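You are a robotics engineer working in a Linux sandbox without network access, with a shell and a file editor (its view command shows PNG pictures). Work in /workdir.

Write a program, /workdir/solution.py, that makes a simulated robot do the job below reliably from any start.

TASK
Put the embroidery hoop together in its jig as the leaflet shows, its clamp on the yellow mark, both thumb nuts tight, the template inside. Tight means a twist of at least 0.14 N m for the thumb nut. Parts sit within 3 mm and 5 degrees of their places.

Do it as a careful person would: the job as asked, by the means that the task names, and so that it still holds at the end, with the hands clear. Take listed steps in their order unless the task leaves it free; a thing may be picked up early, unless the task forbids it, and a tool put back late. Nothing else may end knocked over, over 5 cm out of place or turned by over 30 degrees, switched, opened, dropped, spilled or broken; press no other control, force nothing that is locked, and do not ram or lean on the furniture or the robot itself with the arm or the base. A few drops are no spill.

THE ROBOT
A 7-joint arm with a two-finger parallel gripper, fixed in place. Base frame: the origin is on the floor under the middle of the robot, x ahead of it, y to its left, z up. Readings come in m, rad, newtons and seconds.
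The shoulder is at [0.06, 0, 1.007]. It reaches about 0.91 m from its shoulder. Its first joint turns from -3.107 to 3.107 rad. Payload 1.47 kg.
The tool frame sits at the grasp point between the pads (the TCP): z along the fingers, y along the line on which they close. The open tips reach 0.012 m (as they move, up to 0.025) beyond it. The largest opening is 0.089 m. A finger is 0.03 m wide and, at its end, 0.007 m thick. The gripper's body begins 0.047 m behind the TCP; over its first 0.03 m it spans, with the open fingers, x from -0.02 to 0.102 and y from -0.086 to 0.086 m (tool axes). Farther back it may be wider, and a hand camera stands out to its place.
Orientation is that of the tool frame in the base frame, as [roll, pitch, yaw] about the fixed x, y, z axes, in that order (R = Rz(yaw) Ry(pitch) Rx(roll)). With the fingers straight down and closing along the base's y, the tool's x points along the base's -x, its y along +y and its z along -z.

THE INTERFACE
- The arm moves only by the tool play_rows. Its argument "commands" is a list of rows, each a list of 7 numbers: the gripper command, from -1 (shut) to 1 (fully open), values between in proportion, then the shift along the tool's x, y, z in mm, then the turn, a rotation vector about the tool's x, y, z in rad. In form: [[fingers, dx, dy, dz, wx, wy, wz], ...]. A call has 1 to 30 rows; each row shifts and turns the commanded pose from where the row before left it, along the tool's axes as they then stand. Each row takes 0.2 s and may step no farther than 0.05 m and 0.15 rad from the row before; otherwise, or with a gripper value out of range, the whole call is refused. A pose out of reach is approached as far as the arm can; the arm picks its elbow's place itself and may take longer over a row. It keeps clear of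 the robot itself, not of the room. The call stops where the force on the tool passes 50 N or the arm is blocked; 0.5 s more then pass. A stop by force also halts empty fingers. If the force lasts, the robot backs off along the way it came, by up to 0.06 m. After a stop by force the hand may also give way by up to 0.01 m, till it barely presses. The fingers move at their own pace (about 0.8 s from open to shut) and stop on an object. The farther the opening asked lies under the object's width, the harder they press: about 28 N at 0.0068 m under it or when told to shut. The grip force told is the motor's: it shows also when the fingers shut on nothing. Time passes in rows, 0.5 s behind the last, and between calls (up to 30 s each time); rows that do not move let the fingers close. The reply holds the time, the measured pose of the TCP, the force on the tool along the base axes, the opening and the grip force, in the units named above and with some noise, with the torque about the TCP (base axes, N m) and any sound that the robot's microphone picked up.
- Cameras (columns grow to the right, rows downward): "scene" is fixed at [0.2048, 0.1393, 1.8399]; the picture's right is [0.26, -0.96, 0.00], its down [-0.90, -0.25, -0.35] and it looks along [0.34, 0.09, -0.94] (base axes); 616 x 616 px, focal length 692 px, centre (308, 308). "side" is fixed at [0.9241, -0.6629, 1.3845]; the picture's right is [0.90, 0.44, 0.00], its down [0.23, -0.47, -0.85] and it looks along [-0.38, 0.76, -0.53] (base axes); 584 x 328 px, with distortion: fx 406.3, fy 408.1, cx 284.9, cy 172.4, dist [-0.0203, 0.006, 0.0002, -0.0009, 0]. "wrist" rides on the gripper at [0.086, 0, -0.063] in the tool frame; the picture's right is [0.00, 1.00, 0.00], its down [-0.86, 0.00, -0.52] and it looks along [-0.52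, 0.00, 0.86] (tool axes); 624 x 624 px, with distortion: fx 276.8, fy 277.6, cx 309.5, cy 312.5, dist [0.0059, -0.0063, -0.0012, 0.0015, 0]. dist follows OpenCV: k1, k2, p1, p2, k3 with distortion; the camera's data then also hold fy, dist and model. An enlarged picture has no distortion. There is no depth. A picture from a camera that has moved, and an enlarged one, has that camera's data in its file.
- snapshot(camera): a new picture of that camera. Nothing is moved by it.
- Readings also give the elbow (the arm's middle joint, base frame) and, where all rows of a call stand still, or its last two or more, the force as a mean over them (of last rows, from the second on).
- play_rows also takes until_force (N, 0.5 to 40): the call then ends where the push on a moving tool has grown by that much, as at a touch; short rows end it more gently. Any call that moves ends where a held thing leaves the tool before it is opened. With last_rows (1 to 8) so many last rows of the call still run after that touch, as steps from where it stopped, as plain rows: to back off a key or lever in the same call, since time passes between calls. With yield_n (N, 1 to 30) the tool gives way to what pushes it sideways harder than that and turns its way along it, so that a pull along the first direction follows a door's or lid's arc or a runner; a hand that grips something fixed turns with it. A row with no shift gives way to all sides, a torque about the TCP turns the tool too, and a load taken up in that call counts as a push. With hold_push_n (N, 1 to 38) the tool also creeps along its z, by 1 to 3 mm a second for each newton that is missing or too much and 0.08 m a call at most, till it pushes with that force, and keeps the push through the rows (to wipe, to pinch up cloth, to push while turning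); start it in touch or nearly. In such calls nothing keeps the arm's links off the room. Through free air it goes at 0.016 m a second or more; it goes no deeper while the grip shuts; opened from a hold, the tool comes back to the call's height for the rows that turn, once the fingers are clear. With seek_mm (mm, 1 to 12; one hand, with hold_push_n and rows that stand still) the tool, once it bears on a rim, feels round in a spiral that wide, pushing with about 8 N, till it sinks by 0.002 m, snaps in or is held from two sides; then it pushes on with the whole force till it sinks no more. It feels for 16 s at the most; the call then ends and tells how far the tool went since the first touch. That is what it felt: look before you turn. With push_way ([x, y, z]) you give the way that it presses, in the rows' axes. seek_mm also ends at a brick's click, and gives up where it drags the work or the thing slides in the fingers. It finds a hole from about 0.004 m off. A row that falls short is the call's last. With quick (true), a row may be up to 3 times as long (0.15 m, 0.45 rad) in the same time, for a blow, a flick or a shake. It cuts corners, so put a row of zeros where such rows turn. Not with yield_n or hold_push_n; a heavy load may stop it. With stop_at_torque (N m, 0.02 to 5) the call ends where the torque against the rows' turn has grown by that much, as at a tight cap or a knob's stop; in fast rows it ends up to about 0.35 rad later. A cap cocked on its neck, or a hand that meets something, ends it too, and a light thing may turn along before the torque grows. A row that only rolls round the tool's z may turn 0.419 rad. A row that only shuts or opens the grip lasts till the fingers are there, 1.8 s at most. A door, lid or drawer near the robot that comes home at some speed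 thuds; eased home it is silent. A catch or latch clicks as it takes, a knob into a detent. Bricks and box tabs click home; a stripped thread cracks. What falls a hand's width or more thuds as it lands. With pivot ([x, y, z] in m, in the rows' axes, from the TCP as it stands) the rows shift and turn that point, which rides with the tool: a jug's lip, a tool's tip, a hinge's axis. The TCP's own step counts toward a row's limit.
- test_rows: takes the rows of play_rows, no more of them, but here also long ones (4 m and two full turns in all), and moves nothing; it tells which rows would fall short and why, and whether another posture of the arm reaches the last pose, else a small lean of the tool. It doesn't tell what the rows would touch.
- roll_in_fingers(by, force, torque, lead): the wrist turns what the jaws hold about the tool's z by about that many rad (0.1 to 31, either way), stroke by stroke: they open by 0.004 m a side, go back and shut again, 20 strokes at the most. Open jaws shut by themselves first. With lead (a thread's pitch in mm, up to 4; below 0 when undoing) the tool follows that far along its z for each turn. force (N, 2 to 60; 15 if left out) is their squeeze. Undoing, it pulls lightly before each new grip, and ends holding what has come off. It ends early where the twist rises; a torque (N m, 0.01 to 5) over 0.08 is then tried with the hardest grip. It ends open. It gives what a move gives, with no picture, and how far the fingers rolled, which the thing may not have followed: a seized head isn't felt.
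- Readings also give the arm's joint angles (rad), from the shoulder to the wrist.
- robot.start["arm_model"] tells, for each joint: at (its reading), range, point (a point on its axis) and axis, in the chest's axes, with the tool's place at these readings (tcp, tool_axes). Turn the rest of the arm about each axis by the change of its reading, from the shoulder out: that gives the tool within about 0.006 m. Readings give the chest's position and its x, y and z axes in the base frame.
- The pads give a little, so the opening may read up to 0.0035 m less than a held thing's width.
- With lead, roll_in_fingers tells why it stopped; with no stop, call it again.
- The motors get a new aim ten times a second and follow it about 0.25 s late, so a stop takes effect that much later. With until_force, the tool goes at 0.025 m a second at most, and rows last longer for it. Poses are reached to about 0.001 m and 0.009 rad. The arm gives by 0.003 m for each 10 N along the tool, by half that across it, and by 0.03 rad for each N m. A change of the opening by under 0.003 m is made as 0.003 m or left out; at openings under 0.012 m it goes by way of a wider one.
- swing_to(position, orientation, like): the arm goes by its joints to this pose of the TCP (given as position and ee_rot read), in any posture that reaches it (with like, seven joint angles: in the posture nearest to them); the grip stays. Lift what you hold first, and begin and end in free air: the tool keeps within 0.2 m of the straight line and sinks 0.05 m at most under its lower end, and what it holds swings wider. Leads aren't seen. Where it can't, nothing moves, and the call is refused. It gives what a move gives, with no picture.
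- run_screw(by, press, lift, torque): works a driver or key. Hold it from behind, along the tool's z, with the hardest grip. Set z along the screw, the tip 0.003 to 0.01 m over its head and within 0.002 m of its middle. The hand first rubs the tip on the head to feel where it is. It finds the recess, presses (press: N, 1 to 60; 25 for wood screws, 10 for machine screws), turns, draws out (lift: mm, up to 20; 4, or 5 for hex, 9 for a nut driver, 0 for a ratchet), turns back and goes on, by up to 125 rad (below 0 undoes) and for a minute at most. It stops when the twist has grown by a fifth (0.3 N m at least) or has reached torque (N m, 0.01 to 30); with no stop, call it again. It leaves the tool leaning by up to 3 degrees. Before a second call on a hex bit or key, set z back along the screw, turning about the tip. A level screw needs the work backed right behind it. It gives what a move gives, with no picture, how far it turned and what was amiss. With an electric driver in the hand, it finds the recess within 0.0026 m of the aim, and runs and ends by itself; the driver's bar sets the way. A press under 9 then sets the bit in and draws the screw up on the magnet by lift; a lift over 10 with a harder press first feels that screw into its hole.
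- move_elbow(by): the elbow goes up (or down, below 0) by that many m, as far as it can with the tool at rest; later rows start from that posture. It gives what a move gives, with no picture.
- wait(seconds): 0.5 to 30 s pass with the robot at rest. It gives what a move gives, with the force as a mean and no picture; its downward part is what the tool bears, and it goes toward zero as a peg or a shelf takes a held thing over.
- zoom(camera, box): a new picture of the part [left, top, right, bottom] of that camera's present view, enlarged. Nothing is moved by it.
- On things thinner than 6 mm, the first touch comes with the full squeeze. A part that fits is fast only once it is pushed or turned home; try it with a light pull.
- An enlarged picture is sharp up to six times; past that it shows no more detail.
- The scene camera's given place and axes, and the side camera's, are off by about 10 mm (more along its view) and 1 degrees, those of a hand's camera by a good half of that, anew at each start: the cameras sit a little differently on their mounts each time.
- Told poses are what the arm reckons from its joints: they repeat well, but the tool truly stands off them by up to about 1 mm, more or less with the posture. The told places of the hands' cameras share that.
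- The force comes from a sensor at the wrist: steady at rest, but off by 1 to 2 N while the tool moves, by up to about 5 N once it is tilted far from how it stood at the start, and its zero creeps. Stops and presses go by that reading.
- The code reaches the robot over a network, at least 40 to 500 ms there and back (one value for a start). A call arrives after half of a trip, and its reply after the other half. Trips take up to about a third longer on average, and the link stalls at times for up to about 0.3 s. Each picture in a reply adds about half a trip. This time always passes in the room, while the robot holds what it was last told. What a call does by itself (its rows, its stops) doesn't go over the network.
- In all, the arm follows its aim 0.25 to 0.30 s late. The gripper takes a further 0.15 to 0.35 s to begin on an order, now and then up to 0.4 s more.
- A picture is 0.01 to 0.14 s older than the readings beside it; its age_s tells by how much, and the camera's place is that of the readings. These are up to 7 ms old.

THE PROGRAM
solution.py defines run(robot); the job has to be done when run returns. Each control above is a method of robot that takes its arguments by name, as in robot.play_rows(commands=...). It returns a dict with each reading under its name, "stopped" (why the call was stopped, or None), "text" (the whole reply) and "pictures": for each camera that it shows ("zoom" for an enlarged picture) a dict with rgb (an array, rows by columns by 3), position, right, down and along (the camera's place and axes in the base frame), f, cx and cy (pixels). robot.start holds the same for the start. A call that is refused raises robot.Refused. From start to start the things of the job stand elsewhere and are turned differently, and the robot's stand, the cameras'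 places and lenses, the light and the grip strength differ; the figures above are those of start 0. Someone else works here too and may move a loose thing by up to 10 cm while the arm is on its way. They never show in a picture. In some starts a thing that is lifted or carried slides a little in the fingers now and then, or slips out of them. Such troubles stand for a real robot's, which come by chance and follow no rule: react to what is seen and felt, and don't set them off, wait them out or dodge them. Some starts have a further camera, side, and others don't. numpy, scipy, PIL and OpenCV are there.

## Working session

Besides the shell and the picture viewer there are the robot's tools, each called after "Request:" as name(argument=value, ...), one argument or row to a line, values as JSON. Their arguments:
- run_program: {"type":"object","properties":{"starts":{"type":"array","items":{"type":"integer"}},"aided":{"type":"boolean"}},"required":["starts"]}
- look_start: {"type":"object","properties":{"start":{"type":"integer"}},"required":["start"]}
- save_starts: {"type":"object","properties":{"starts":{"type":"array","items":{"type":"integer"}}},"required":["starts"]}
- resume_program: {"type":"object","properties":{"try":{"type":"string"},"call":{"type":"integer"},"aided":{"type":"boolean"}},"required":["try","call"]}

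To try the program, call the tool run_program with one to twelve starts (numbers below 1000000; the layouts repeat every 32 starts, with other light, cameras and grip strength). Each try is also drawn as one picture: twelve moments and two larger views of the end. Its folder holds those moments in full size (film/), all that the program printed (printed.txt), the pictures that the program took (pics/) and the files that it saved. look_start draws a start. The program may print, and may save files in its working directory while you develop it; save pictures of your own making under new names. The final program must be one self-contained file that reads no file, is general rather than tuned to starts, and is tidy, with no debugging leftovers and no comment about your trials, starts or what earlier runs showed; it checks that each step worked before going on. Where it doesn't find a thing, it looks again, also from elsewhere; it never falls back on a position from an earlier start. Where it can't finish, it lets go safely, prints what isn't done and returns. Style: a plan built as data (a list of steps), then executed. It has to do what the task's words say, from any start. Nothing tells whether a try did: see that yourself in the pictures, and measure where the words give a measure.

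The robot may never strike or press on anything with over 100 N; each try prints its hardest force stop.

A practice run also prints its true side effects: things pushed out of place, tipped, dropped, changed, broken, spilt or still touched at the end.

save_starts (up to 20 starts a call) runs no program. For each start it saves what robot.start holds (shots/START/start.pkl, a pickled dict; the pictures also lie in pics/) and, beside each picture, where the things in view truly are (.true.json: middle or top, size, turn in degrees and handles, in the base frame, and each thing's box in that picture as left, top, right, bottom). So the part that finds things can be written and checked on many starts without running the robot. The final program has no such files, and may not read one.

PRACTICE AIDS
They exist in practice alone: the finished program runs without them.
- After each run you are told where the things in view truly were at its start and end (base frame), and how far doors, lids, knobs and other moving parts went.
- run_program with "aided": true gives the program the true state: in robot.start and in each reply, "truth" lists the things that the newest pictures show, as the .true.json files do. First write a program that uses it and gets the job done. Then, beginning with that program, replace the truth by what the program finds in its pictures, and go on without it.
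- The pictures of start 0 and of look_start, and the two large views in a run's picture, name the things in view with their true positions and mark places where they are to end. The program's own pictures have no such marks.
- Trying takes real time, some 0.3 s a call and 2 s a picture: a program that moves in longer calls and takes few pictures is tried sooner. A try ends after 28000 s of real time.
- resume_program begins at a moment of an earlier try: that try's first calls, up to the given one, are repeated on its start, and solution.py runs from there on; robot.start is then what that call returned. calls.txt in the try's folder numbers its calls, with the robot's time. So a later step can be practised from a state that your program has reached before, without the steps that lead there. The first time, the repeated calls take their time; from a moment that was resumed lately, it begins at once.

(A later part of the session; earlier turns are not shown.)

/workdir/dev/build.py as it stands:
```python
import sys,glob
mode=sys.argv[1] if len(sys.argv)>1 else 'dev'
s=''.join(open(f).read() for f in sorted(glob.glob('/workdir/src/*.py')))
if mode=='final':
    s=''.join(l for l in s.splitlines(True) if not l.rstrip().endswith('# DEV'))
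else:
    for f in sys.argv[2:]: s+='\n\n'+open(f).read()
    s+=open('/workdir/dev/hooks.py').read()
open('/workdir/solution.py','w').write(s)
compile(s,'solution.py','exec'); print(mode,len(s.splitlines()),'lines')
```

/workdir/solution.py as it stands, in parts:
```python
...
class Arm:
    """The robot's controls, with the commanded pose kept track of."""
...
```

```bash
cd /workdir && cat src/f_job.py
```

```text
# ---------------------------------------------------------------- the workplace

JIG_HEIGHT = 0.762
CARRY_HEIGHT = 0.05
LOOK_BACK = 0.06
MOST_ROLL = 2.6
SURE_MATCH = 0.8
FAIR_MATCH = 0.55
FLAT = (0.01, 0.1 * MM, 0.001, 0.2)
LEANING = (0.01, 0.005, 0.2, 0.2)


class Thing:
    def __init__(self, part, T):
        self.part, self.pose = part, T
        self.home, self.failed, self.looks = None, [], 0

    @property
    def body(self):
        return self.part.solids, self.pose

    @property
    def middle(self):
        return apply(self.pose, self.part.middle)

    @property
    def corners(self):
        return apply(self.pose, self.part.corners)

    def misgiving(self, T):
        """A cost for a pose of the hand like one that has failed."""
        return 4 * sum(distance < 0.012 and angle < 0.4 for distance, angle in (apart(F, T) for F in self.failed))

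    def coincides(self, other):
        return (norm(self.middle - other.middle) < 0.015 and self.part is other.part
                or np.median(gaps(apply(self.pose, self.part.points), [other.body])) < 0.001)


class Workplace:
    """What is known of the jig and the parts, and the ways to look at them and to move among them.
    A part is loose, held, placed, or astray while it is unsure where it lies.
    The board's frame is that of the jig where it first stood."""

    def __init__(self, robot):
        self.arm = Arm(robot)
        self.kinematics = self.arm.kinematics
        self.board = self.jig = None
        self.loose, self.placed, self.mistaken = [], {}, []
        self.held = self.grip = self.astray = None
        self.tare = 0.0

    def things(self, without=None):
        return [t for t in self.loose + list(self.placed.values()) if t is not without]

    def bodies(self, without=None):
        return [(JIG.solids, self.jig)] + [t.body for t in self.things(without)]

    def obstacles(self, without=None):
        return self.bodies(without) + [(BOARD + ARM_REST, self.board)]

    def lose_track(self, thing):
        self.loose = [t for t in self.loose if t is not thing]
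        self.astray = thing

    # ------------------------------------------------------------ getting about

    def moving_points(self):
        points = hand_points(self.arm.opening)
        return points if self.held is None else np.r_[points, apply(self.grip, self.held.part.corners)]

    def room(self, poses, points):
        """The least distance from the tall things round the board."""
        swept = np.concatenate([apply(T, points) for T in poses])
        return gaps(swept, [(LEAFLET + BESIDE_BOARD, self.board)]).min()

    def lack_of_height(self, T):
        return max(0.0, self.board[2, 3] + CARRY_HEIGHT - apply(T, self.moving_points())[:, 2].min())

    def raised(self, T):
        return self.kinematics.within_reach(shift(z=self.lack_of_height(T)) @ T)

    def in_front(self, T):
        x, y, z = apply(inv(self.board), T[:3, 3])
        drawn = apply(self.board, (np.clip(x, -0.2, 0.3), min(y, -0.05), z))
        return self.kinematics.within_reach(pose(drawn, T[:3, :3]))

    def rise(self, way):
        """Comes up to the height for carrying, at first slowly along the given way."""
        arm = self.arm
        if self.lack_of_height(arm.aim) > 3 * MM:
            arm.move(self.kinematics.within_reach(shift(*way) @ arm.aim), step=0.007)
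            arm.move(self.raised(arm.aim), step=0.018)

    def travel(self, goal):
        """Goes up, across and down to the goal, by way of the board's front where the straight way is narrow."""
        start, end = self.raised(self.arm.aim), self.raised(goal)
        ways = [[start, *first, *second, end]
                for first in ([], [self.in_front(start)]) for second in ([], [self.in_front(end)])]
        points = self.moving_points()

        def clearance(way):
            poses = [between(A, B, share, self.kinematics.turn(A, B))
                     for A, B in zip(way, way[1:]) for share in np.linspace(0, 1, 12)]
            return min(self.room(poses, points), 0.03)

        for T in max(ways, key=clearance) + [goal]:
            if max(apart(self.arm.aim, T)) > 1e-4:
                self.arm.move(T, 0.0 if T is start else self.arm.turn_to(T), 0.045 if self.held is None else 0.03)

    def outward(self, point):
        """The heading, in the board's frame, from the shoulder to a point of that frame."""
        return self.kinematics.bearing(self.board @ shift(*point)) - heading(self.board)

    def stand_over(self, point, direction, distance, lean=0.0):
        """Points the hand at a place of the board's frame, from so far along the tool."""
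        self.travel(self.kinematics.within_reach(self.board @ downward(point, direction, lean) @ shift(z=-distance)))

    def look_at(self, point, direction, distance, lean=0.0):
        self.stand_over(point, direction, distance, lean)
        self.arm.rest()
        return self.arm.snapshot()

    def pictures_of(self, points):
        self.tare = self.arm.rest()
        return [self.arm.snapshot(), self.arm.zoom(points)]

    def lookout(self, bearing):
        x, y, _ = self.kinematics.shoulder + apply(spin(bearing), (0.42, 0, 0))
        return downward((x, y, JIG_HEIGHT + 0.33), bearing)

    # ------------------------------------------------------------ finding the jig

    def find_jig(self):
        """Brings the hand high over the jig. Returns the jig's rough pose."""
        arm, start = self.arm, self.arm.robot.start["pictures"]
        views = [View(p, camera_pose(p)) for name, p in start.items() if name != "wrist"]
        views.append(arm.wrist_view(start["wrist"]))
        for bearing in (0.0, 0.7, -0.7, None):
            jig, quality = likeliest([spot_jig(view, JIG_HEIGHT) for view in views], 0)
            if quality > 0.5:
                arm.swing(self.lookout(self.kinematics.bearing(jig)))
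                return level(jig)
            if bearing is not None:
                arm.swing(self.lookout(bearing))
                scene = arm.robot.snapshot(camera="scene")["pictures"]["scene"]
                views = [View(scene, camera_pose(scene)), arm.snapshot()]
        raise Trouble("the jig isn't in sight")

    def calibrate(self):
        """Measures the jig's pose and the wrist camera's true mount from views all round the jig."""
        views, sightings = [], []
        for direction, distance, lean in ((0, 0.17, 0), (0.3, 0.11, 0.35), (1.57, 0.12, 0), (1.57, 0.15, 0.3),
                                          (2.85, 0.11, 0.35), (3.14, 0.17, 0)):
            view = self.look_at((0, -0.02, 0), direction, distance, lean)
            jig, quality = spot_jig(view, self.board[2, 3])
            if quality > 0.45:
                views.append(view)
                sightings.append(jig)
        if len(views) < 4:
            raise Trouble("the jig doesn't show clearly")
        jig, mount = first_mount(views, sightings, self.arm.mount)
        for view in views:
            view.camera = view.tool @ mount
        jig, mount = refine_mount(views, jig, mount)
        note("jig", jig[:3, 3].round(4), np.degrees(heading(jig)).round(2), "mount", (mount[:3, 3] / MM).round(1), [round(match([v], JIG, level(jig)), 2) for v in views])  # DEV
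        if match(views, JIG, level(jig)) < FAIR_MATCH:
            raise Trouble("the views of the jig don't agree")
        self.board = self.jig = level(jig)
        self.arm.mount, self.arm.gains = mount, white_balance(views, self.jig)

    def track_jig(self, views, others):
        """Measures the jig again, for it stands loose on the board; what is in it moves along."""
        T, quality = locate(views, JIG, [self.jig], region((0.02, 0.02, 0), (0, 0, 0.1)), FLAT, others)
        if quality < FAIR_MATCH:
            T, quality = likeliest([(T, quality), spot_jig(views[0], self.jig[2, 3])], 0.1)
        moved = slide_between(self.jig, T)
        corners = apply(self.jig, INNER.corners)
        note("jig again", round(quality, 2), show(inv(self.board) @ T), draw("jig", views, [(JIG.solids, T)], others))  # DEV
        if quality > FAIR_MATCH and np.linalg.norm(apply(moved, corners) - corners, axis=1).max() > 1.2 * MM:
            self.jig = moved @ self.jig
            for thing in self.placed.values():
                thing.pose = moved @ thing.pose

    # ------------------------------------------------------------ finding the parts

    def sightings(self, view, part, floor):
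        """Where a view shows something like the part on a level, apart from known things of its colour."""
        fixed = {"pale": [(JIG_PINS, self.jig), (LEAFLET, self.board)], "brass": [(MARK, self.jig)]}
        known = fixed.get(part.colour, [])
        known += [t.body for t in self.things() if t.part.colour == part.colour or t.part is OUTER and part is NUT]
        return [(score, Thing(part, T)) for score, T in spot(view, part, self.board, floor, known)]

    def survey(self, wanted, turn, lift):
        """Finds the loose parts from above the middle and both ends of the board."""
        self.arm.open_to(FULL_OPENING)
        self.loose, missing, found = [], list(wanted), []
        for point, lean in (((0.27, -0.05, 0), 0.3), ((0, -0.15, 0), 0.1), ((-0.25, -0.06, 0), 0.2)):
            view = self.look_at(point, self.outward(point) + turn, 0.27, lean)
            for part in dict.fromkeys(wanted):
                found += self.sightings(view, part, lift + (REST_Z if part is ARM else BOARD_Z))
        found = [(score - 0.25 * sum(map(thing.coincides, self.mistaken)), thing) for score, thing in found]
        for score, thing in sorted(found, key=lambda f: -f[0]):
            points = apply(thing.pose, thing.part.points)
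            taken = any(norm(t.middle - thing.middle) < 0.02 or np.median(gaps(points, [t.body])) < 0.006
                        for t in self.loose)
            if thing.part in missing and score > 0.3 and not taken:
                missing.remove(thing.part)
                self.loose.append(thing)
                note("survey", thing.part.name, round(score, 2), show(inv(self.board) @ thing.pose))  # DEV

    def credited(self, thing, T, quality):
        """A fit, with a lower match if the part would float or sink into something, and with none
        if it would be another known one, stand on edge or lie in the things round the board."""
        guess = Thing(thing.part, T)
        on_edge = thing.part is not NUT and abs(T[2, 2]) < 0.4
        if on_edge or any(map(guess.coincides, self.things(thing))) or self.room([T], [thing.part.middle]) < -0.01:
            return T, 0.0
        gap = gaps(apply(T, thing.part.points), self.obstacles(thing)).min()
        return T, quality * np.interp(gap / MM, (-5, -2, 4, 10), (0.75, 1, 1, 0.8))

    def measure(self, thing, views, span=0.012):
        """Measures a lying part: as it lay, flat in one of its postures, or leaning; an arm also turned over,
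        for its plate looks the same from below. Returns the match."""
        part, others = thing.part, self.bodies(thing)

        def found(starts, turn, slope=0.0, keep=1):
            spans, sigma = region((span, span, 0.05 * slope), (slope, slope, turn)), LEANING if slope else FLAT
            return self.credited(thing, *locate(views, part, starts, spans, sigma, others, keep=keep))

        def laid(T, floor, turn=0.0, tip=0.0):
            height = self.board[2, 3] + floor
            middle = views[0].meets(apply(T, part.middle), height + part.middle[2])
            return part.resting(spin(heading(T) + turn) @ pose(turn=(tip, 0, 0)), middle, height)

        turn = 0.15 if part.period or abs(thing.pose[2, 2]) < 0.6 else 0.0
        fits = [found([thing.pose], turn)]
        if fits[0][1] < SURE_MATCH or part is NUT:
            floors = (BOARD_Z, REST_Z if part is ARM else 0.0, TABLE_Z)
            for floor in floors[:1 + 2 * (fits[0][1] < SURE_MATCH)]:
                fits.append(found([laid(thing.pose, floor, *posture) for posture in part.postures], 0.2,
                                  keep=min(3, len(part.postures))))
        best = likeliest(fits, 0.02)
        fits = [best, self.credited(thing, *fit(views, part, best[0], LEANING, 2 * MM, others))]
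        if likeliest(fits)[1] < SURE_MATCH:
            starts = [best[0], thing.pose] + [laid(thing.pose, 0.005, *posture) for posture in part.postures]
            fits.append(found(starts, 0.2, min(0.4, 0.02 / part.radius), keep=3))
        T, quality = likeliest(fits, 0.06)
        if part is ARM:
            fits = [(T, quality), self.credited(thing, *fit(views, part, T @ TURNED_OVER, LEANING, 2 * MM, others))]
            T, quality = likeliest(fits, 0.08)
        note("measure", part.name, round(quality, 2), show(inv(self.board) @ part.unspun(T, thing.pose)), [round(float(f[1]), 2) for f in fits], versus(self, part, T), draw("measure", views, [(part.solids, T)], others))  # DEV
        if quality > FAIR_MATCH:
            thing.pose = part.unspun(T, thing.pose)
        return quality

    def inspect(self, thing):
        """Measures a loose part from where the hand is."""
        if self.measure(thing, self.pictures_of(thing.corners)) <= FAIR_MATCH:
            self.lose_track(thing)
            raise Trouble(f"the {thing.part.name} isn't where it was seen")

    def views_round(self, point, turns):
        x, y, _ = apply(inv(self.board), point)
        middle = np.array([x, min(y, 0.04), 0.0])
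        directions = self.outward(middle) + np.array(turns) * np.copysign(1, -self.kinematics.roll(self.arm.aim))
        return [self.look_at(middle + apply(spin(a), (0.03, 0, 0)), a, 0.13, -0.1) for a in directions]

    def recognise(self, thing, views):
        """Seeks a part, however it lies, under its last pose and wherever the views show its colour.
        Returns the best find and its match."""
        part, guesses = thing.part, []
        floors = (BOARD_Z, 0.0, EAR_TOP * MM)
        seen = [f for view in views for floor in floors for f in self.sightings(view, part, floor)]
        for _, guess in sorted(seen, key=lambda f: 1.5 * norm(f[1].middle - thing.middle) - f[0]):
            if len(guesses) < 7 and all(norm(guess.middle - other.middle) > 0.012 for other in guesses):
                guesses.append(guess)
        turns = (0, np.pi) if part is ARM else (0,)
        starts = [g.part.resting(g.pose @ spin(a), g.middle, g.pose[2, 3]) for g in guesses for a in turns]
        starts += [part.resting(level(thing.pose), thing.middle, self.board[2, 3] + floor) for floor in (-0.008, 0.015)]
        reach, slope = min(0.025, 0.006 + part.radius / 2), min(0.35, 0.018 / part.radius)
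        spans = region((reach, reach, 0.015), (slope, slope, 0.3 * bool(part.period and part is not OUTER)))
        finds = sorted((search(views, part, T, spans, self.bodies(), tries=2500) for T in starts), key=lambda f: -f[1])
        tried = []
        for T, _ in finds:
            guess = Thing(part, part.unspun(T, thing.pose))
            if len(tried) < 4 and all(max(apart(T, t.pose)) > 0.1 or apart(T, t.pose)[0] > 0.005 for t, _ in tried):
                quality = self.measure(guess, [self.arm.zoom(guess.corners, 0.012)] + views, 0.005)
                in_view = max(view.shows(apply(guess.pose, part.points)).mean() for view in views)
                tried.append((guess, quality * min(1.0, in_view / 0.8)))
                if tried[-1][1] > SURE_MATCH - 0.05:
                    break
        return likeliest(tried, 0)

    def look_for(self, thing):
        """Finds a part again that fell, was moved or was left askew. Tells whether it did."""
        self.arm.open_to(FULL_OPENING)
        for _ in range(2):
            thing.looks += 1
            turns = ((1.3, -1.3), (0.3, -1.9), (1.9, -0.5))[(thing.looks - 1) % 3]
            guess, quality = self.recognise(thing, self.views_round(thing.middle, turns))
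            if quality > FAIR_MATCH:
                thing.pose = guess.pose
                return True
        return False

    # ------------------------------------------------------------ taking and leaving

    def strain(self, T, opening, near):
        """How awkward a pose of the hand is: for the wrist, and by how near it comes to other things."""
        roll = abs(self.kinematics.roll(T))
        if roll > MOST_ROLL or tilt(T) < 1.9:
            return np.inf
        points = hand_points(opening)
        gap = gaps(apply(T, points), near).min()
        if gap < 0.3 * MM:
            return np.inf
        fingers = finger_points(opening)
        above = gaps(apply(T, np.concatenate([fingers - back * UP for back in (0.005, 0.013, 0.026)])), near).min()
        room = self.room([T, T @ shift(z=-LOOK_BACK)], points)
        joints = None if above < 0.3 * MM or room < 3 * MM else self.kinematics.solve(T)
        leeway = 0.0 if joints is None else self.kinematics.leeway(joints)
        if leeway < 0.1:
            return np.inf
        return (0.1 * roll ** 2 + 3 * max(0.0, roll - 2.2, 0.65 - leeway) + 3 * max(0.0, 0.5 - joints[WRIST_BEND])
                + 0.6 * max(0.0, 3 - min(gap, above) / MM) + 0.1 * max(0.0, 25 - room / MM))

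    def choose(self, thing, seats, grasps):
        """The best grasp of a part, with the part's pose (of those that look alike) and the seat that go with it.
        The seat is None if the part has to be laid down elsewhere first, the grasp if there is no room for any."""
        part, near = thing.part, self.obstacles(thing)
        alike = [thing.pose @ spin(a) for a in np.arange(0, 6.2, part.period or 7)]
        best = (np.inf, (None, thing.pose, None))
        for grasp in sorted(grasps, key=lambda g: g.cost):
            if grasp.cost > best[0]:
                break
            taking, T = min(((self.strain(T @ grasp.pose, grasp.opening, near), T) for T in alike), key=lambda f: f[0])
            taking += grasp.cost + thing.misgiving(T @ grasp.pose)
            if taking < best[0]:
                options = [(self.strain(S @ grasp.pose, grasp.width + 0.008, near), S) for S in seats if grasp.direct]
                putting, seat = min(options + [(20, None)], key=lambda f: f[0])
                if taking + putting < best[0]:
                    best = (taking + putting, (grasp, T, seat))
        if best[1][0]: note("choose", part.name, round(best[0], 2), show(best[1][0].pose), "rolls", round(self.kinematics.roll(best[1][1] @ best[1][0].pose), 2), best[1][2] is not None and round(self.kinematics.roll(best[1][2] @ best[1][0].pose), 2))  # DEV
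        return best[1]

    def drag_clear(self, thing):
        """Draws a nut or an arm out of a corner, with the shut fingers pressed on its top."""
        arm, part, near = self.arm, thing.part, self.obstacles()
        points = apply(thing.pose, part.points)
        top = np.r_[thing.middle[:2], points[np.linalg.norm((points - thing.middle)[:, :2], axis=1) < 0.018, 2].max()]
        _, half, _ = part.corners.max(0)
        feet = apply(thing.pose, part.middle + np.outer((-1, 0, 1), (np.ptp(part.corners[:, 0]) / 2 - half, 0, 0)))
        feet[:, 2] = points[:, 2].min()
        angles = np.arange(24) * np.pi / 12
        ways = np.c_[np.cos(angles), np.sin(angles), np.zeros(24)]

        def crowding(way, margin):
            rings = [foot + way + (half + margin) * ways + z * UP for foot in feet for z in (0.005, 0.013)]
            return np.mean(gaps(np.concatenate(rings), near) < MM)

        def hindrance(way):
            return (sum(12 * crowding(share * way, -3 * MM) for share in (0.2, 0.4, 0.6, 0.8, 1.0))
                    + sum(6 * crowding(way, margin) for margin in (0.006, 0.014)))

        def cost(option):
            way, T = option
            strain = max(self.strain(shift(*share * way - MM * UP) @ T, 0.0, near) for share in (0, 0.3, 1))
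            return hindrance(way) + strain + thing.misgiving(T) + 300 * norm(apply(T, (0, 0, tip_reach(0))) - top)

        options = [(way, downward(top, a) @ shift(x, y, -tip_reach(0)))
                   for way in sorted(0.028 * ways, key=hindrance)[:4] for a in angles[::2]
                   for x, y in ((0, 0), (0.012, 0), (-0.012, 0), (0, 0.006), (0, -0.006))]
        way, T = min(options, key=cost)
        note("drag", cost((way, T)), (way @ self.board[:3, :3] / MM).round(0), show(inv(self.board) @ T))  # DEV
        if cost((way, T)) < np.inf:
            thing.failed.append(T)
            self.travel(self.raised(T))
            self.inspect(thing)
            arm.shut()
            if not arm.feel(shift(z=0.007) @ T, 5) and arm.feel(shift(z=-0.004) @ T, 4, step=1.2 * MM):
                note("drag from", show(inv(T) @ arm.pose), arm.reply["contact_force"])  # DEV
                arm.move(shift(z=-1.5 * MM) @ arm.aim)
                note("drag pressed", show(inv(T) @ arm.pose), arm.reply["contact_force"])  # DEV
                arm.feel(shift(*way) @ arm.aim, 12, step=0.003)
                note("drag to", show(inv(T) @ arm.pose), arm.reply["contact_force"])  # DEV
            self.rise(0.012 * UP)

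    def reach_for(self, thing, seats):
        """Brings the open fingers round a loose part. Returns the grasp and the seat that suits it."""
        arm = self.arm

        def still_there(tolerance):
            expected = thing.pose @ grasp.pose
            self.inspect(thing)
            tips = [apply(T, finger_points(grasp.width)) for T in (expected, thing.pose @ grasp.pose)]
            return np.linalg.norm(tips[0] - tips[1], axis=1).max() < tolerance

        for _ in range(4):
            grasp, thing.pose, seat = self.choose(thing, seats, thing.part.grasps)
            if grasp is None:
                break
            self.travel(self.kinematics.within_reach(thing.pose @ grasp.pose @ shift(z=-LOOK_BACK)))
            arm.open_to(grasp.opening)
            if not still_there(0.01) or self.strain(thing.pose @ grasp.pose, grasp.opening, self.obstacles(thing)) > 99:
                continue
            goal = thing.pose @ grasp.pose
            arm.move(self.kinematics.within_reach(goal @ shift(z=-0.035)), step=0.015)
            met = arm.feel(goal, 5, step=0.003)
            if not met and still_there(3.5 * MM):
                arm.settle(thing.pose @ grasp.pose, (0, 0, tip_reach(grasp.width)), 0.6 * MM)
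                return grasp, seat
            note("reach failed", met, show(inv(goal) @ arm.pose))  # DEV
            thing.failed += [goal] * met
            self.rise(-0.025 * arm.aim[:3, 2])
        self.lose_track(thing)
        if thing.part in (NUT, ARM):
            self.drag_clear(thing)
        raise Trouble(f"the fingers don't get round the {thing.part.name}")

    def pick(self, thing, seats):
        """Takes hold of a loose part. Returns the seat that suits the grasp."""
        arm, part = self.arm, thing.part
        grasp, seat = self.reach_for(thing, seats)
        thing.home = thing.pose if thing.home is None else thing.home
        self.grip = inv(arm.pose) @ thing.pose
        self.lose_track(thing)
        arm.shut()
        note("shut", part.name, arm.opening, arm.reply["grasp_force"], arm.reply["contact_force"], show(inv(grasp.pose) @ inv(self.grip)))  # DEV
        if not arm.grips(grasp.width):
            thing.failed.append(arm.pose)
            raise Trouble(f"the fingers missed the {part.name}")
        self.held, arm.held_width = thing, arm.opening
        return seat

    def measure_grip(self, views):
        """Measures how the held part sits in the fingers; it may have slid or turned."""
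        part, tool = self.held.part, views[0].tool
        before = tool @ self.grip
        pivot = apply(inv(self.grip), (0, 0, tip_reach(self.arm.opening) - 0.005))
        sigma = (1 * MM, 2 * MM, 0.03, 0.03)
        fits = [fit(views, part, before, sigma, 1.5 * MM, pivot=pivot)]
        for shifts, turns in (((0.005, 0.001, 0.008), (0.03, 0.08, 0.03)), ((0.008, 0.002, 0.012), (0.2, 0.35, 0.15))):
            if likeliest(fits)[1] < 0.9:
                fits.append(locate(views, part, [before], region(shifts, turns, tool), sigma, pivot=pivot, tries=2500))
        T, quality = likeliest(fits)
        note("grip", part.name, [round(float(f[1]), 2) for f in fits], "change", show(inv(before) @ part.unspun(T, before)), "w", self.arm.opening, draw("grip", views, [(part.solids, T)]))  # DEV
        if quality < 0.4:
            raise Trouble(f"the {part.name} doesn't show as it should in the fingers")
        self.grip = inv(tool) @ T

    def let_go(self):
        """Opens the fingers a little and draws them out of the way."""
        arm = self.arm
        if self.held is not None:
            self.held.pose, self.held = arm.pose @ self.grip, None
        arm.open_to(arm.opening + 0.009)
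        self.rise(-0.02 * arm.aim[:3, 2])

    def free_place(self, thing, most_lean):
        """The hand's pose that lays the held part on its rest, or on a free patch of the board,
        as nearly upright as the hand may lean."""
        part, near = thing.part, self.obstacles()
        up = self.grip[:3, 2] if abs(self.grip[1, 2]) < 0.7 else -UP
        lean = np.pi / 2 - np.arctan2(-up[2], up[0])
        short = lean - np.clip(lean, -0.3, min(most_lean, 0.7) if part is NUT else most_lean)
        up = apply(pose(turn=(0, short, 0)), up) @ self.grip[:3, :3]
        tipped = pose(turn=unit(np.cross(up, UP)) * np.arccos(np.clip(up[2], -1, 1)))
        places = [self.board @ part.resting(spin(turn) @ tipped, (x, y), BOARD_Z)
                  for x in np.arange(-0.28, 0.15, 0.04) for y in (-0.15, -0.185, -0.215)
                  for turn in np.arange(0, 6.2, np.pi / 6)]

        def cost(T):
            points = apply(T @ shift(z=3 * MM), part.points)
            free = gaps(points, self.bodies() + [(ARM_REST, self.board)]).min()
            if free < 0.01 or apply(inv(self.board), points)[:, 1].min() < -0.265:
                return np.inf
            above = shift(z=0.01) @ T @ inv(self.grip)
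            distance, angle = apart(self.arm.aim, above)
            return (self.strain(above, self.arm.opening + 0.008, near) + 100 * max(0.0, 0.035 - free)
                    + 2 * distance + 0.1 * angle)

        on_rest = part is ARM and abs((inv(self.board) @ thing.home)[2, 3] - REST_Z) < 0.6 * MM
        place = thing.home if on_rest and cost(shift(z=0.012) @ thing.home) < np.inf else min(places, key=cost)
        note("place", round(cost(place), 2), round(lean, 2), show(inv(self.board) @ place), self.kinematics.solve(place @ inv(self.grip)))  # DEV
        return place @ inv(self.grip)

    def put_aside(self, most_lean=1.2):
        """Lays the held part down so that it can be taken afresh."""
        arm, place = self.arm, self.free_place(self.held, most_lean)
        under_fingers = apply(inv(self.board) @ place, finger_points(arm.opening))[:, 2].min() - BOARD_Z
        self.travel(self.raised(place))
        if not arm.feel(self.kinematics.within_reach(shift(z=0.012) @ place), 4):
            arm.feel(shift(z=max(-0.005, 1.5 * MM - under_fingers)) @ place, 4, step=1.5 * MM)
        self.let_go()
```

Request:
resume_program(
  try="023_start67",
  call=185,
  aided=true,
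)

```text
start 67: the program ran to its end; ended at 383 s after 91 calls; force stops 0; side effects: none; picture: runs/024_start67/film.png
truly, at the start (base frame, m): outer ring middle [0.326, 0.043, 0.751], turned 73.0 degrees; inner ring middle [0.631, -0.555, 0.761], turned 13.0 degrees; hoop arm middle [0.354, -0.445, 0.769], turned -90.0 degrees; hoop arm middle [0.416, -0.445, 0.769], turned -90.0 degrees; centring template middle [0.591, 0.085, 0.76], turned 73.0 degrees; thumb nut middle [0.303, -0.162, 0.754], turned 113.0 degrees; thumb nut middle [0.343, -0.296, 0.754], turned -25.0 degrees; orange banded cone middle [0.365, 0.227, 0.787], turned 70.0 degrees; purple banded cone middle [0.443, 0.227, 0.787], turned -150.0 degrees; pink banded cone middle [0.365, 0.305, 0.787], turned 0.0 degrees; teal banded cone middle [0.443, 0.305, 0.787], turned 140.0 degrees; order label middle [0.565, 0.275, 0.815], turned -90.0 degrees; label feeder middle [0.591, 0.275, 0.777], turned -90.0 degrees
truly, at the end (base frame, m): outer ring middle [0.547, -0.211, 0.767], turned -90.0 degrees; inner ring middle [0.555, -0.211, 0.777], turned 90.0 degrees; hoop arm middle [0.555, -0.105, 0.787], turned 90.0 degrees; hoop arm middle [0.555, -0.318, 0.787], turned -90.0 degrees; centring template middle [0.591, 0.085, 0.76], turned 73.0 degrees; thumb nut middle [0.303, -0.162, 0.754], turned 113.0 degrees; thumb nut middle [0.343, -0.296, 0.754], turned -26.0 degrees; hoop jig middle [0.553, -0.21, 0.763], turned -90.0 degrees; hoop board middle [0.585, -0.21, 0.743], turned -90.0 degrees; leaflet middle [0.784, -0.21, 0.879], turned -90.0 degrees; arm rest middle [0.385, -0.445, 0.753], turned -90.0 degrees
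truly, parts that move: order carton right bottom flap turns from 90 (shut) to 0 (open) degrees: -0 at the start, -0 to -0 on the way, -0 at the end
calls 92 cpu 28
```

```bash
cd /workdir && cut -c1-220 runs/024_start67/log.txt; echo "5 noaudit" > dev/mode.txt
```

```text
jig again 0.86 [0.1 -0.0 -0.0 | 0.0 -0.0 -0.1] ov1
base 0.57 [0.7 -1.8 0.0 | -0.0 0.0 -1.9] ov2
check hoop arm 0.93 [0.3 0.6 0.0 | 0.0 0.0 2.0] middle off [-0.4 -0. ] ov3
base 0.41 [2.3 -2.9 0.0 | -0.0 -0.0 -2.1] ov4
check hoop arm 0.39 [-1.3 -6.6 0.0 | -0.0 0.0 10.1] middle off [ 0.4 -7.7] ov5
base 0.33 [-3.0 -2.0 0.0 | -0.0 -0.0 -1.4] ov6
check hoop arm 0.58 [0.4 -0.1 3.2 | -4.9 1.2 2.1] middle off [-2.5 -2.8] ov7
base 0.43 [1.8 -3.0 0.0 | -0.0 -0.0 -0.8] ov8
check hoop arm 0.85 [-1.0 0.9 9.6 | 0.9 6.9 1.2] middle off [ 1.5 -3. ] ov9
!! Trouble: the hoop arm is out of its seat
squared 1 0.032 [0.5, 0.6, -0.4]
squared -1 0.032 [0.4, 0.6, -0.3]
measure hoop arm 0.88 [74.6 -0.3 17.2 | -0.0 -0.2 0.0] [0.88, 0.87] #55 err 1 tilt 0/0 ov10
jig again 0.79 [-0.0 0.1 0.0 | 0.0 -0.0 -0.0] ov11
base 0.77 [1.3 0.1 -0.0 | 0.0 -0.0 0.0] ov12
check hoop arm 0.88 [-0.2 -0.5 -0.1 | -0.0 0.1 -0.2] middle off [-1.5 -0.6] ov13
base 0.9 [1.0 -0.8 0.0 | -0.0 -0.0 0.1] ov14
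check inner ring 0.94 [0.3 0.8 -0.1 | 0.0 -0.0 0.1] middle off [1.3 0. ] ov15
jig again 0.91 [0.1 0.2 -0.2 | -0.0 -0.0 -0.0] ov16
check outer ring 0.93 [1.0 -0.8 -0.0 | -0.0 -0.0 0.1] middle off [ 1.  -0.8] ov17
== the right arm on its ear 362.6
base 0.78 [1.3 0.0 -0.0 | 0.0 -0.0 0.1] ov18
check hoop arm 0.93 [-0.6 -0.1 0.1 | -0.0 -0.1 -0.1] middle off [ 0.7 -0. ] ov19
jig again 0.83 [-0.1 0.2 0.0 | 0.0 -0.0 -0.0] ov20
base 0.8 [1.1 0.0 0.0 | -0.0 -0.0 0.0] ov21
check hoop arm 0.9 [-0.4 -0.2 0.2 | -0.0 -0.1 -0.1] middle off [ 0.6 -0.1] ov22
base 0.8 [1.1 -0.0 0.0 | -0.0 -0.0 -0.0] ov23
check hoop arm 0.89 [-0.1 -0.4 -0.1 | 0.0 0.0 -0.2] middle off [-1.2 -0.6] ov24
base 0.88 [0.8 -0.8 0.1 | -0.0 -0.0 0.1] ov25
check inner ring 0.95 [0.3 0.9 0.1 | -0.0 -0.0 0.0] middle off [1.1 0. ] ov26
jig again 0.93 [-0.2 0.3 -0.0 | -0.0 -0.0 -0.0] ov27
check outer ring 0.93 [0.8 -0.7 0.1 | -0.1 -0.0 0.1] middle off [ 0.8 -0.7] ov28
true up 1.3 0.6 [-0.9 0.1 0.0 | 0.0 0.0 0.2] [0.8 -0.7 0.0 | 0.0 0.0 0.1]
!! calls 92 cpu 28
```

Request:
resume_program(
  try="023_start67",
  call=185,
  aided=true,
)

```text
start 67: the program ran to its end; ended at 539 s after 102 calls; force stops 0; side effects: none; picture: runs/025_start67/film.png
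truly, at the start (base frame, m): outer ring middle [0.326, 0.043, 0.751], turned 73.0 degrees; inner ring middle [0.631, -0.555, 0.761], turned 13.0 degrees; hoop arm middle [0.354, -0.445, 0.769], turned -90.0 degrees; hoop arm middle [0.416, -0.445, 0.769], turned -90.0 degrees; centring template middle [0.591, 0.085, 0.76], turned 73.0 degrees; thumb nut middle [0.303, -0.162, 0.754], turned 113.0 degrees; thumb nut middle [0.343, -0.296, 0.754], turned -25.0 degrees; orange banded cone middle [0.365, 0.227, 0.787], turned 70.0 degrees; purple banded cone middle [0.443, 0.227, 0.787], turned -150.0 degrees; pink banded cone middle [0.365, 0.305, 0.787], turned 0.0 degrees; teal banded cone middle [0.443, 0.305, 0.787], turned 140.0 degrees; order label middle [0.565, 0.275, 0.815], turned -90.0 degrees; label feeder middle [0.591, 0.275, 0.777], turned -90.0 degrees
truly, at the end (base frame, m): outer ring middle [0.547, -0.21, 0.767], turned -90.0 degrees; inner ring middle [0.554, -0.21, 0.777], turned 90.0 degrees; hoop arm middle [0.554, -0.103, 0.787], turned 89.0 degrees; hoop arm middle [0.556, -0.317, 0.787], turned -86.0 degrees; centring template middle [0.591, 0.085, 0.76], turned 73.0 degrees; thumb nut middle [0.303, -0.162, 0.754], turned 113.0 degrees; thumb nut middle [0.554, -0.284, 0.79], turned -35.0 degrees; hoop jig middle [0.553, -0.21, 0.763], turned -90.0 degrees; hoop board middle [0.585, -0.21, 0.743], turned -90.0 degrees; leaflet middle [0.784, -0.21, 0.879], turned -90.0 degrees; arm rest middle [0.385, -0.445, 0.753], turned -90.0 degrees
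calls 103 cpu 12
```

```bash
cd /workdir && cut -c1-220 runs/025_start67/log.txt
```

```text
== the right thumb nut, tight 263.5
choose thumb nut 0.27 [0.0 0.0 27.0 | 173.9 46.6 0.0] rolls 0.24 0.55
measure thumb nut 0.98 [85.8 -212.0 -16.0 | 0.0 0.0 0.0] [0.98, 0.97] #7 err 1 tilt 0/0 ov1
measure thumb nut 0.98 [85.7 -211.7 -15.9 | 0.0 -0.0 0.0] [0.98, 0.97] #12 err 1 tilt 0/0 ov2
shut thumb nut 0.0209 28.0 [0.1, 0.7, -0.4] [0.0 0.7 -0.0 | 0.0 -0.1 -0.0]
grip thumb nut [1.0] change [0.5 -0.5 -0.1 | 0.0 -0.2 -0.0] w 0.0209 ov3
grip thumb nut [0.99] change [0.0 0.0 0.1 | -0.1 0.2 -0.0] w 0.0209 ov4
base 0.22 [-1.8 -2.0 0.0 | -0.0 -0.0 -1.5] ov5
above [-0.1 -0.4 12.9 | -0.2 -0.0 -0.0]
lowered [0.1 0.5 10.1 | -0.2 -0.2 -0.0] True [0.3, 1.0, -0.6] [-0.15, 0.1, 0.0]
lowered [-0.1 0.6 9.8 | 0.2 -0.0 -0.0] True [0.1, 0.5, -0.3] [-0.12, 0.03, 0.0]
weighed 2.4
   <53 roll_in_fingers> time: 369.4 / contact_force: [0.2, 0.7, -0.5] / moment: [-0.1, 0.02, 0.0] / width: 0.0331 / fingers rolled: 13.003 / strokes: 5
   <57 roll_in_fingers> time: 418.6 / contact_force: [0.2, 0.7, 0.1] / moment: [-0.1, 0.02, 0.0] / width: 0.0328 / fingers rolled: 13.003 / strokes: 5
   <65 roll_in_fingers> time: 477.9 / contact_force: [0.4, 0.6, -0.1] / moment: [-0.1, 0.06, -0.01] / width: 0.0338 / fingers rolled: 11.798 / strokes: 6 / stopped: the twist at the wrist rose to the torque asked for
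   <68 roll_in_fingers> time: 506.0 / contact_force: [0.1, 1.3, 0.0] / moment: [-0.21, 0.0, 0.0] / width: 0.0324 / fingers rolled: 1.274 / strokes: 4 / stopped: the twist at the wrist rose to the torque asked for
base 0.6 [-0.0 -0.5 0.0 | -0.0 -0.0 -0.0] ov6
check thumb nut 0.93 [-0.0 -0.1 0.0 | 0.0 -0.0 0.0] middle off [-0.  -0.7] ov7
jig again 0.83 [-0.1 0.2 0.0 | 0.0 -0.0 -0.0] ov8
base 0.64 [0.1 -0.7 0.0 | -0.0 -0.0 -0.0] ov9
check thumb nut 0.94 [0.2 -0.2 0.0 | -0.0 -0.0 0.0] middle off [ 0.3 -0.9] ov10
base 0.81 [0.1 -0.7 0.0 | -0.0 -0.0 -0.1] ov11
check hoop arm 0.92 [0.3 0.9 -0.0 | 0.0 0.0 -1.2] middle off [0.2 0.8] ov12
base 0.79 [0.1 -0.7 0.0 | -0.0 -0.0 -0.0] ov13
check hoop arm 0.9 [-0.6 -0.4 0.6 | 0.1 -0.1 3.6] middle off [-0.5  1. ] ov14
base 0.77 [0.4 -0.4 0.1 | -0.0 0.0 -0.0] ov15
check inner ring 0.96 [-0.3 -0.2 0.1 | -0.0 -0.0 -0.1] middle off [ 0.1 -0.6] ov16
jig again 0.9 [-0.0 0.0 0.1 | -0.0 -0.0 -0.0] ov17
check outer ring 0.82 [0.4 -0.4 0.2 | -0.0 -0.0 -0.0] middle off [ 0.4 -0.4] ov18
true up 1.1 1.0 [-0.0 0.4 0.0 | 0.0 0.0 -0.3] [0.4 -0.4 0.0 | 0.0 0.0 -0.0]
!! calls 103 cpu 12
```

```bash
cd /workdir && rm -rf dev/src_v5 && cp -r src dev/src_v5 && cat > dev/cap.py <<'E'
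# ---- practice only: cap the simulated time
_call0 = Arm.call
def _call(self, control, **a):
    if self.reply["time"] > 1700: raise RuntimeError("time cap")
    return _call0(self, control, **a)
Arm.call = _call
E
python dev/build.py dev dev/cap.py && tail -8 solution.py
```

```text
dev 2107 lines
        pickle.dump(robot.log, open("log.pkl", "wb"))
_carry = Assembly.carry_out
def _carry_out(self, steps):
    try:
        _carry(self, steps)
    finally:
        if self.jig is not None: pickle.dump((self.board, self.arm.mount, self.arm.gains), open("cal2.pkl", "wb"))
Assembly.carry_out = _carry_out
```

Request:
run_program(
  starts=[74,75,76,77,78,79],
  aided=true,
)

```text
start 74: the program ran to its end; ended at 865 s after 419 calls; force stops 0; side effects: none; picture: runs/026_start74/film.png
truly, at the start (base frame, m): outer ring middle [0.372, 0.291, 0.751], turned -121.0 degrees; inner ring middle [0.849, 0.184, 0.761], turned 45.0 degrees; hoop arm middle [0.671, 0.042, 0.769], turned -45.0 degrees; hoop arm middle [0.715, 0.085, 0.769], turned -45.0 degrees; centring template middle [0.463, 0.593, 0.76], turned -144.0 degrees; thumb nut middle [0.443, 0.179, 0.754], turned 45.0 degrees; thumb nut middle [0.401, 0.46, 0.754], turned 158.0 degrees; orange banded cone middle [0.204, 0.525, 0.787], turned 115.0 degrees; pink banded cone middle [0.149, 0.58, 0.787], turned 45.0 degrees; purple banded cone middle [0.259, 0.58, 0.787], turned -105.0 degrees; teal banded cone middle [0.204, 0.635, 0.787], turned -175.0 degrees; order carton right bottom flap middle [0.046, 0.675, 0.744], turned to -0.0 degrees (shut 90.0, open 0.0); order carton back bottom flap middle [0.022, 0.694, 0.751], turned to 0.0 degrees (shut 90.0, open 0.0); order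 label middle [0.311, 0.7, 0.815], turned -45.0 degrees; order carton right wall middle [0.113, 0.742, 0.744], turned to 2.0 degrees (shut 90.0, open 0.0)
truly, at the end (base frame, m): outer ring middle [0.642, 0.345, 0.767], turned -45.0 degrees; inner ring middle [0.647, 0.351, 0.777], turned 135.0 degrees; hoop arm middle [0.571, 0.426, 0.787], turned 136.0 degrees; hoop arm middle [0.723, 0.275, 0.787], turned -45.0 degrees; centring template middle [0.648, 0.35, 0.776], turned -170.0 degrees; thumb nut middle [0.7, 0.298, 0.79], turned 17.0 degrees; thumb nut middle [0.595, 0.403, 0.79], turned 86.0 degrees; hoop jig middle [0.646, 0.348, 0.763], turned -45.0 degrees
truly, parts that move: order carton right bottom flap turns from 90 (shut) to 0 (open) degrees: -0 at the start, -0 to -0 on the way, -0 at the end; order carton back bottom flap turns from 90 (shut) to 0 (open) degrees: 0 at the start, 0 to 0 on the way, 0 at the end; order carton right wall turns from 90 (shut) to 0 (open) degrees: 2 at the start, 2 to 2 on the way, 2 at the end
calls 420 cpu 71

start 75: the program ran to its end; ended at 858 s after 429 calls; force stops 0; side effects: none; picture: runs/026_start75/film.png
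truly, at the start (base frame, m): outer ring middle [0.385, -0.017, 0.751], turned -151.0 degrees; inner ring middle [0.605, -0.503, 0.761], turned 110.0 degrees; hoop arm middle [0.404, -0.395, 0.769], turned -90.0 degrees; hoop arm middle [0.466, -0.395, 0.769], turned -90.0 degrees; centring template middle [0.56, 0.082, 0.76], turned 90.0 degrees; thumb nut middle [0.472, -0.243, 0.754], turned -65.0 degrees; thumb nut middle [0.385, -0.239, 0.754], turned 39.0 degrees; hoop jig middle [0.603, -0.16, 0.763], turned -90.0 degrees; arm rest middle [0.435, -0.395, 0.753], turned -90.0 degrees; hoop board middle [0.635, -0.16, 0.743], turned -90.0 degrees
truly, at the end (base frame, m): outer ring middle [0.598, -0.159, 0.767], turned -90.0 degrees; inner ring middle [0.605, -0.16, 0.777], turned 89.0 degrees; hoop arm middle [0.606, -0.053, 0.787], turned 89.0 degrees; hoop arm middle [0.604, -0.267, 0.787], turned -91.0 degrees; centring template middle [0.605, -0.16, 0.776], turned 59.0 degrees; thumb nut middle [0.604, -0.234, 0.79], turned -102.0 degrees; thumb nut middle [0.606, -0.086, 0.79], turned 1.0 degrees; hoop jig middle [0.603, -0.16, 0.763], turned -90.0 degrees; hoop board middle [0.635, -0.16, 0.743], turned -90.0 degrees; arm rest middle [0.435, -0.395, 0.753], turned -90.0 degrees
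calls 430 cpu 73

start 76: the program ran to its end; ended at 1064 s after 554 calls; force stops 0; side effects: none; picture: runs/026_start76/film.png
truly, at the start (base frame, m): outer ring middle [0.407, 0.115, 0.751], turned 112.0 degrees; inner ring middle [0.627, -0.495, 0.761], turned 3.0 degrees; hoop arm middle [0.354, -0.395, 0.769], turned -90.0 degrees; hoop arm middle [0.416, -0.395, 0.769], turned -90.0 degrees; centring template middle [0.655, 0.122, 0.76], turned -96.0 degrees; thumb nut middle [0.41, -0.111, 0.754], turned 113.0 degrees; thumb nut middle [0.391, -0.252, 0.754], turned 115.0 degrees; hoop jig middle [0.553, -0.16, 0.763], turned -90.0 degrees; arm rest middle [0.385, -0.395, 0.753], turned -90.0 degrees; hoop board middle [0.585, -0.16, 0.743], turned -90.0 degrees; leaflet middle [0.784, -0.16, 0.879], turned -90.0 degrees
truly, at the end (base frame, m): outer ring middle [0.548, -0.159, 0.767], turned -91.0 degrees; inner ring middle [0.555, -0.16, 0.777], turned 90.0 degrees; hoop arm middle [0.555, -0.054, 0.787], turned 90.0 degrees; hoop arm middle [0.554, -0.267, 0.787], turned -93.0 degrees; centring template middle [0.555, -0.16, 0.776], turned 143.0 degrees; thumb nut middle [0.555, -0.086, 0.79], turned 74.0 degrees; thumb nut middle [0.555, -0.234, 0.79], turned 74.0 degrees; hoop jig middle [0.553, -0.16, 0.763], turned -90.0 degrees; hoop board middle [0.585, -0.16, 0.743], turned -90.0 degrees; leaflet middle [0.784, -0.16, 0.879], turned -90.0 degrees; arm rest middle [0.385, -0.395, 0.753], turned -90.0 degrees
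truly, parts that move: order carton right wall turns from 90 (shut) to 0 (open) degrees: 2 at the start, 2 to 2 on the way, 2 at the end; order carton right top flap turns from 90 (shut) to 0 (open) degrees: -0 at the start, -0 to -0 on the way, -0 at the end; order carton back top flap turns from 90 (shut) to 0 (open) degrees: 0 at the start, 0 to 0 on the way, 0 at the end
calls 555 cpu 119

start 77: the program ran to its end; ended at 896 s after 422 calls; force stops 0; side effects: none; picture: runs/026_start77/film.png
truly, at the start (base frame, m): outer ring middle [0.385, 0.445, 0.751], turned -140.0 degrees; inner ring middle [0.911, 0.046, 0.761], turned 114.0 degrees; hoop arm middle [0.671, -0.029, 0.769], turned -45.0 degrees; hoop arm middle [0.715, 0.015, 0.769], turned -45.0 degrees; centring template middle [0.484, 0.563, 0.76], turned 145.0 degrees; thumb nut middle [0.418, 0.213, 0.754], turned 84.0 degrees; thumb nut middle [0.466, 0.19, 0.754], turned 113.0 degrees; arm rest middle [0.693, -0.007, 0.753], turned -45.0 degrees; hoop jig middle [0.646, 0.278, 0.763], turned -45.0 degrees
truly, at the end (base frame, m): outer ring middle [0.643, 0.274, 0.767], turned -45.0 degrees; inner ring middle [0.648, 0.279, 0.777], turned 135.0 degrees; hoop arm middle [0.573, 0.356, 0.787], turned 132.0 degrees; hoop arm middle [0.724, 0.203, 0.787], turned -44.0 degrees; centring template middle [0.648, 0.279, 0.776], turned 176.0 degrees; thumb nut middle [0.595, 0.331, 0.79], turned 16.0 degrees; thumb nut middle [0.7, 0.227, 0.79], turned 72.0 degrees; hoop jig middle [0.646, 0.278, 0.763], turned -45.0 degrees; hoop board middle [0.668, 0.3, 0.743], turned -45.0 degrees
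truly, parts that move: order carton right wall turns from 90 (shut) to 0 (open) degrees: 2 at the start, 2 to 2 on the way, 2 at the end
calls 423 cpu 73

start 78: the program ran to its end; ended at 1124 s after 611 calls; force stops 0; side effects: none; picture: runs/026_start78/film.png
truly, at the start (base frame, m): outer ring middle [0.326, 0.484, 0.751], turned 46.0 degrees; inner ring middle [0.816, 0.13, 0.761], turned -164.0 degrees; hoop arm middle [0.565, 0.006, 0.769], turned -45.0 degrees; hoop arm middle [0.609, 0.05, 0.769], turned -45.0 degrees; centring template middle [0.419, 0.612, 0.76], turned -65.0 degrees; thumb nut middle [0.458, 0.217, 0.754], turned 172.0 degrees; thumb nut middle [0.309, 0.278, 0.754], turned -11.0 degrees; hoop jig middle [0.54, 0.313, 0.763], turned -45.0 degrees; hoop board middle [0.562, 0.336, 0.743], turned -45.0 degrees; purple banded cone middle [0.153, 0.544, 0.787], turned -105.0 degrees; orange banded cone middle [0.098, 0.489, 0.787], turned 115.0 degrees; order label middle [0.205, 0.665, 0.815], turned -45.0 degrees; leaflet middle [0.703, 0.476, 0.879], turned -45.0 degrees; teal banded cone middle [0.098, 0.6, 0.787], turned -175.0 degrees; pink banded cone middle [0.043, 0.544, 0.787], turned 45.0 degrees
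truly, at the end (base frame, m): outer ring middle [0.535, 0.31, 0.767], turned -45.0 degrees; inner ring middle [0.541, 0.315, 0.777], turned -46.0 degrees; hoop arm middle [0.466, 0.391, 0.787], turned 135.0 degrees; hoop arm middle [0.616, 0.238, 0.787], turned -44.0 degrees; centring template middle [0.541, 0.315, 0.776], turned 141.0 degrees; thumb nut middle [0.593, 0.262, 0.79], turned 155.0 degrees; thumb nut middle [0.489, 0.367, 0.79], turned -71.0 degrees; hoop jig middle [0.54, 0.313, 0.763], turned -45.0 degrees; hoop board middle [0.562, 0.336, 0.743], turned -45.0 degrees; arm rest middle [0.587, 0.028, 0.753], turned -45.0 degrees
calls 612 cpu 131

start 79: the program ran to its end; ended at 1219 s after 538 calls; force stops 0; side effects: none; picture: runs/026_start79/film.png
truly, at the start (base frame, m): outer ring middle [0.337, 0.199, 0.751], turned -94.0 degrees; inner ring middle [0.905, -0.037, 0.761], turned -28.0 degrees; hoop arm middle [0.671, -0.1, 0.769], turned -45.0 degrees; hoop arm middle [0.715, -0.056, 0.769], turned -45.0 degrees; centring template middle [0.418, 0.397, 0.76], turned 74.0 degrees; thumb nut middle [0.515, -0.011, 0.754], turned -35.0 degrees; thumb nut middle [0.431, 0.031, 0.751], turned -122.0 degrees; purple banded cone middle [0.259, 0.438, 0.787], turned -105.0 degrees; orange banded cone middle [0.204, 0.383, 0.787], turned 115.0 degrees; order label middle [0.311, 0.559, 0.815], turned -45.0 degrees; teal banded cone middle [0.204, 0.494, 0.787], turned -175.0 degrees; pink banded cone middle [0.149, 0.438, 0.787], turned 45.0 degrees; label feeder middle [0.33, 0.577, 0.777], turned -45.0 degrees; order carton right wall middle [0.113, 0.601, 0.744], turned to 2.0 degrees (shut 90.0, open 0.0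); order carton right bottom flap middle [0.046, 0.534, 0.744], turned to -0.0 degrees (shut 90.0, open 0.0); order carton right top flap middle [0.18, 0.668, 0.744], turned to -0.0 degrees (shut 90.0, open 0.0)
truly, at the end (base frame, m): outer ring middle [0.642, 0.203, 0.767], turned -45.0 degrees; inner ring middle [0.647, 0.209, 0.777], turned -46.0 degrees; hoop arm middle [0.572, 0.286, 0.787], turned 134.0 degrees; hoop arm middle [0.722, 0.133, 0.787], turned -42.0 degrees; centring template middle [0.647, 0.209, 0.776], turned 38.0 degrees; thumb nut middle [0.699, 0.156, 0.79], turned -52.0 degrees; thumb nut middle [0.595, 0.262, 0.79], turned 164.0 degrees; hoop jig middle [0.646, 0.207, 0.763], turned -45.0 degrees; hoop board middle [0.668, 0.23, 0.743], turned -45.0 degrees
truly, parts that move: order carton right wall turns from 90 (shut) to 0 (open) degrees: 2 at the start, 2 to 2 on the way, 2 at the end; order carton right bottom flap turns from 90 (shut) to 0 (open) degrees: -0 at the start, -0 to -0 on the way, -0 at the end; order carton right top flap turns from 90 (shut) to 0 (open) degrees: -0 at the start, -0 to -0 on the way, -0 at the end
calls 539 cpu 111
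```

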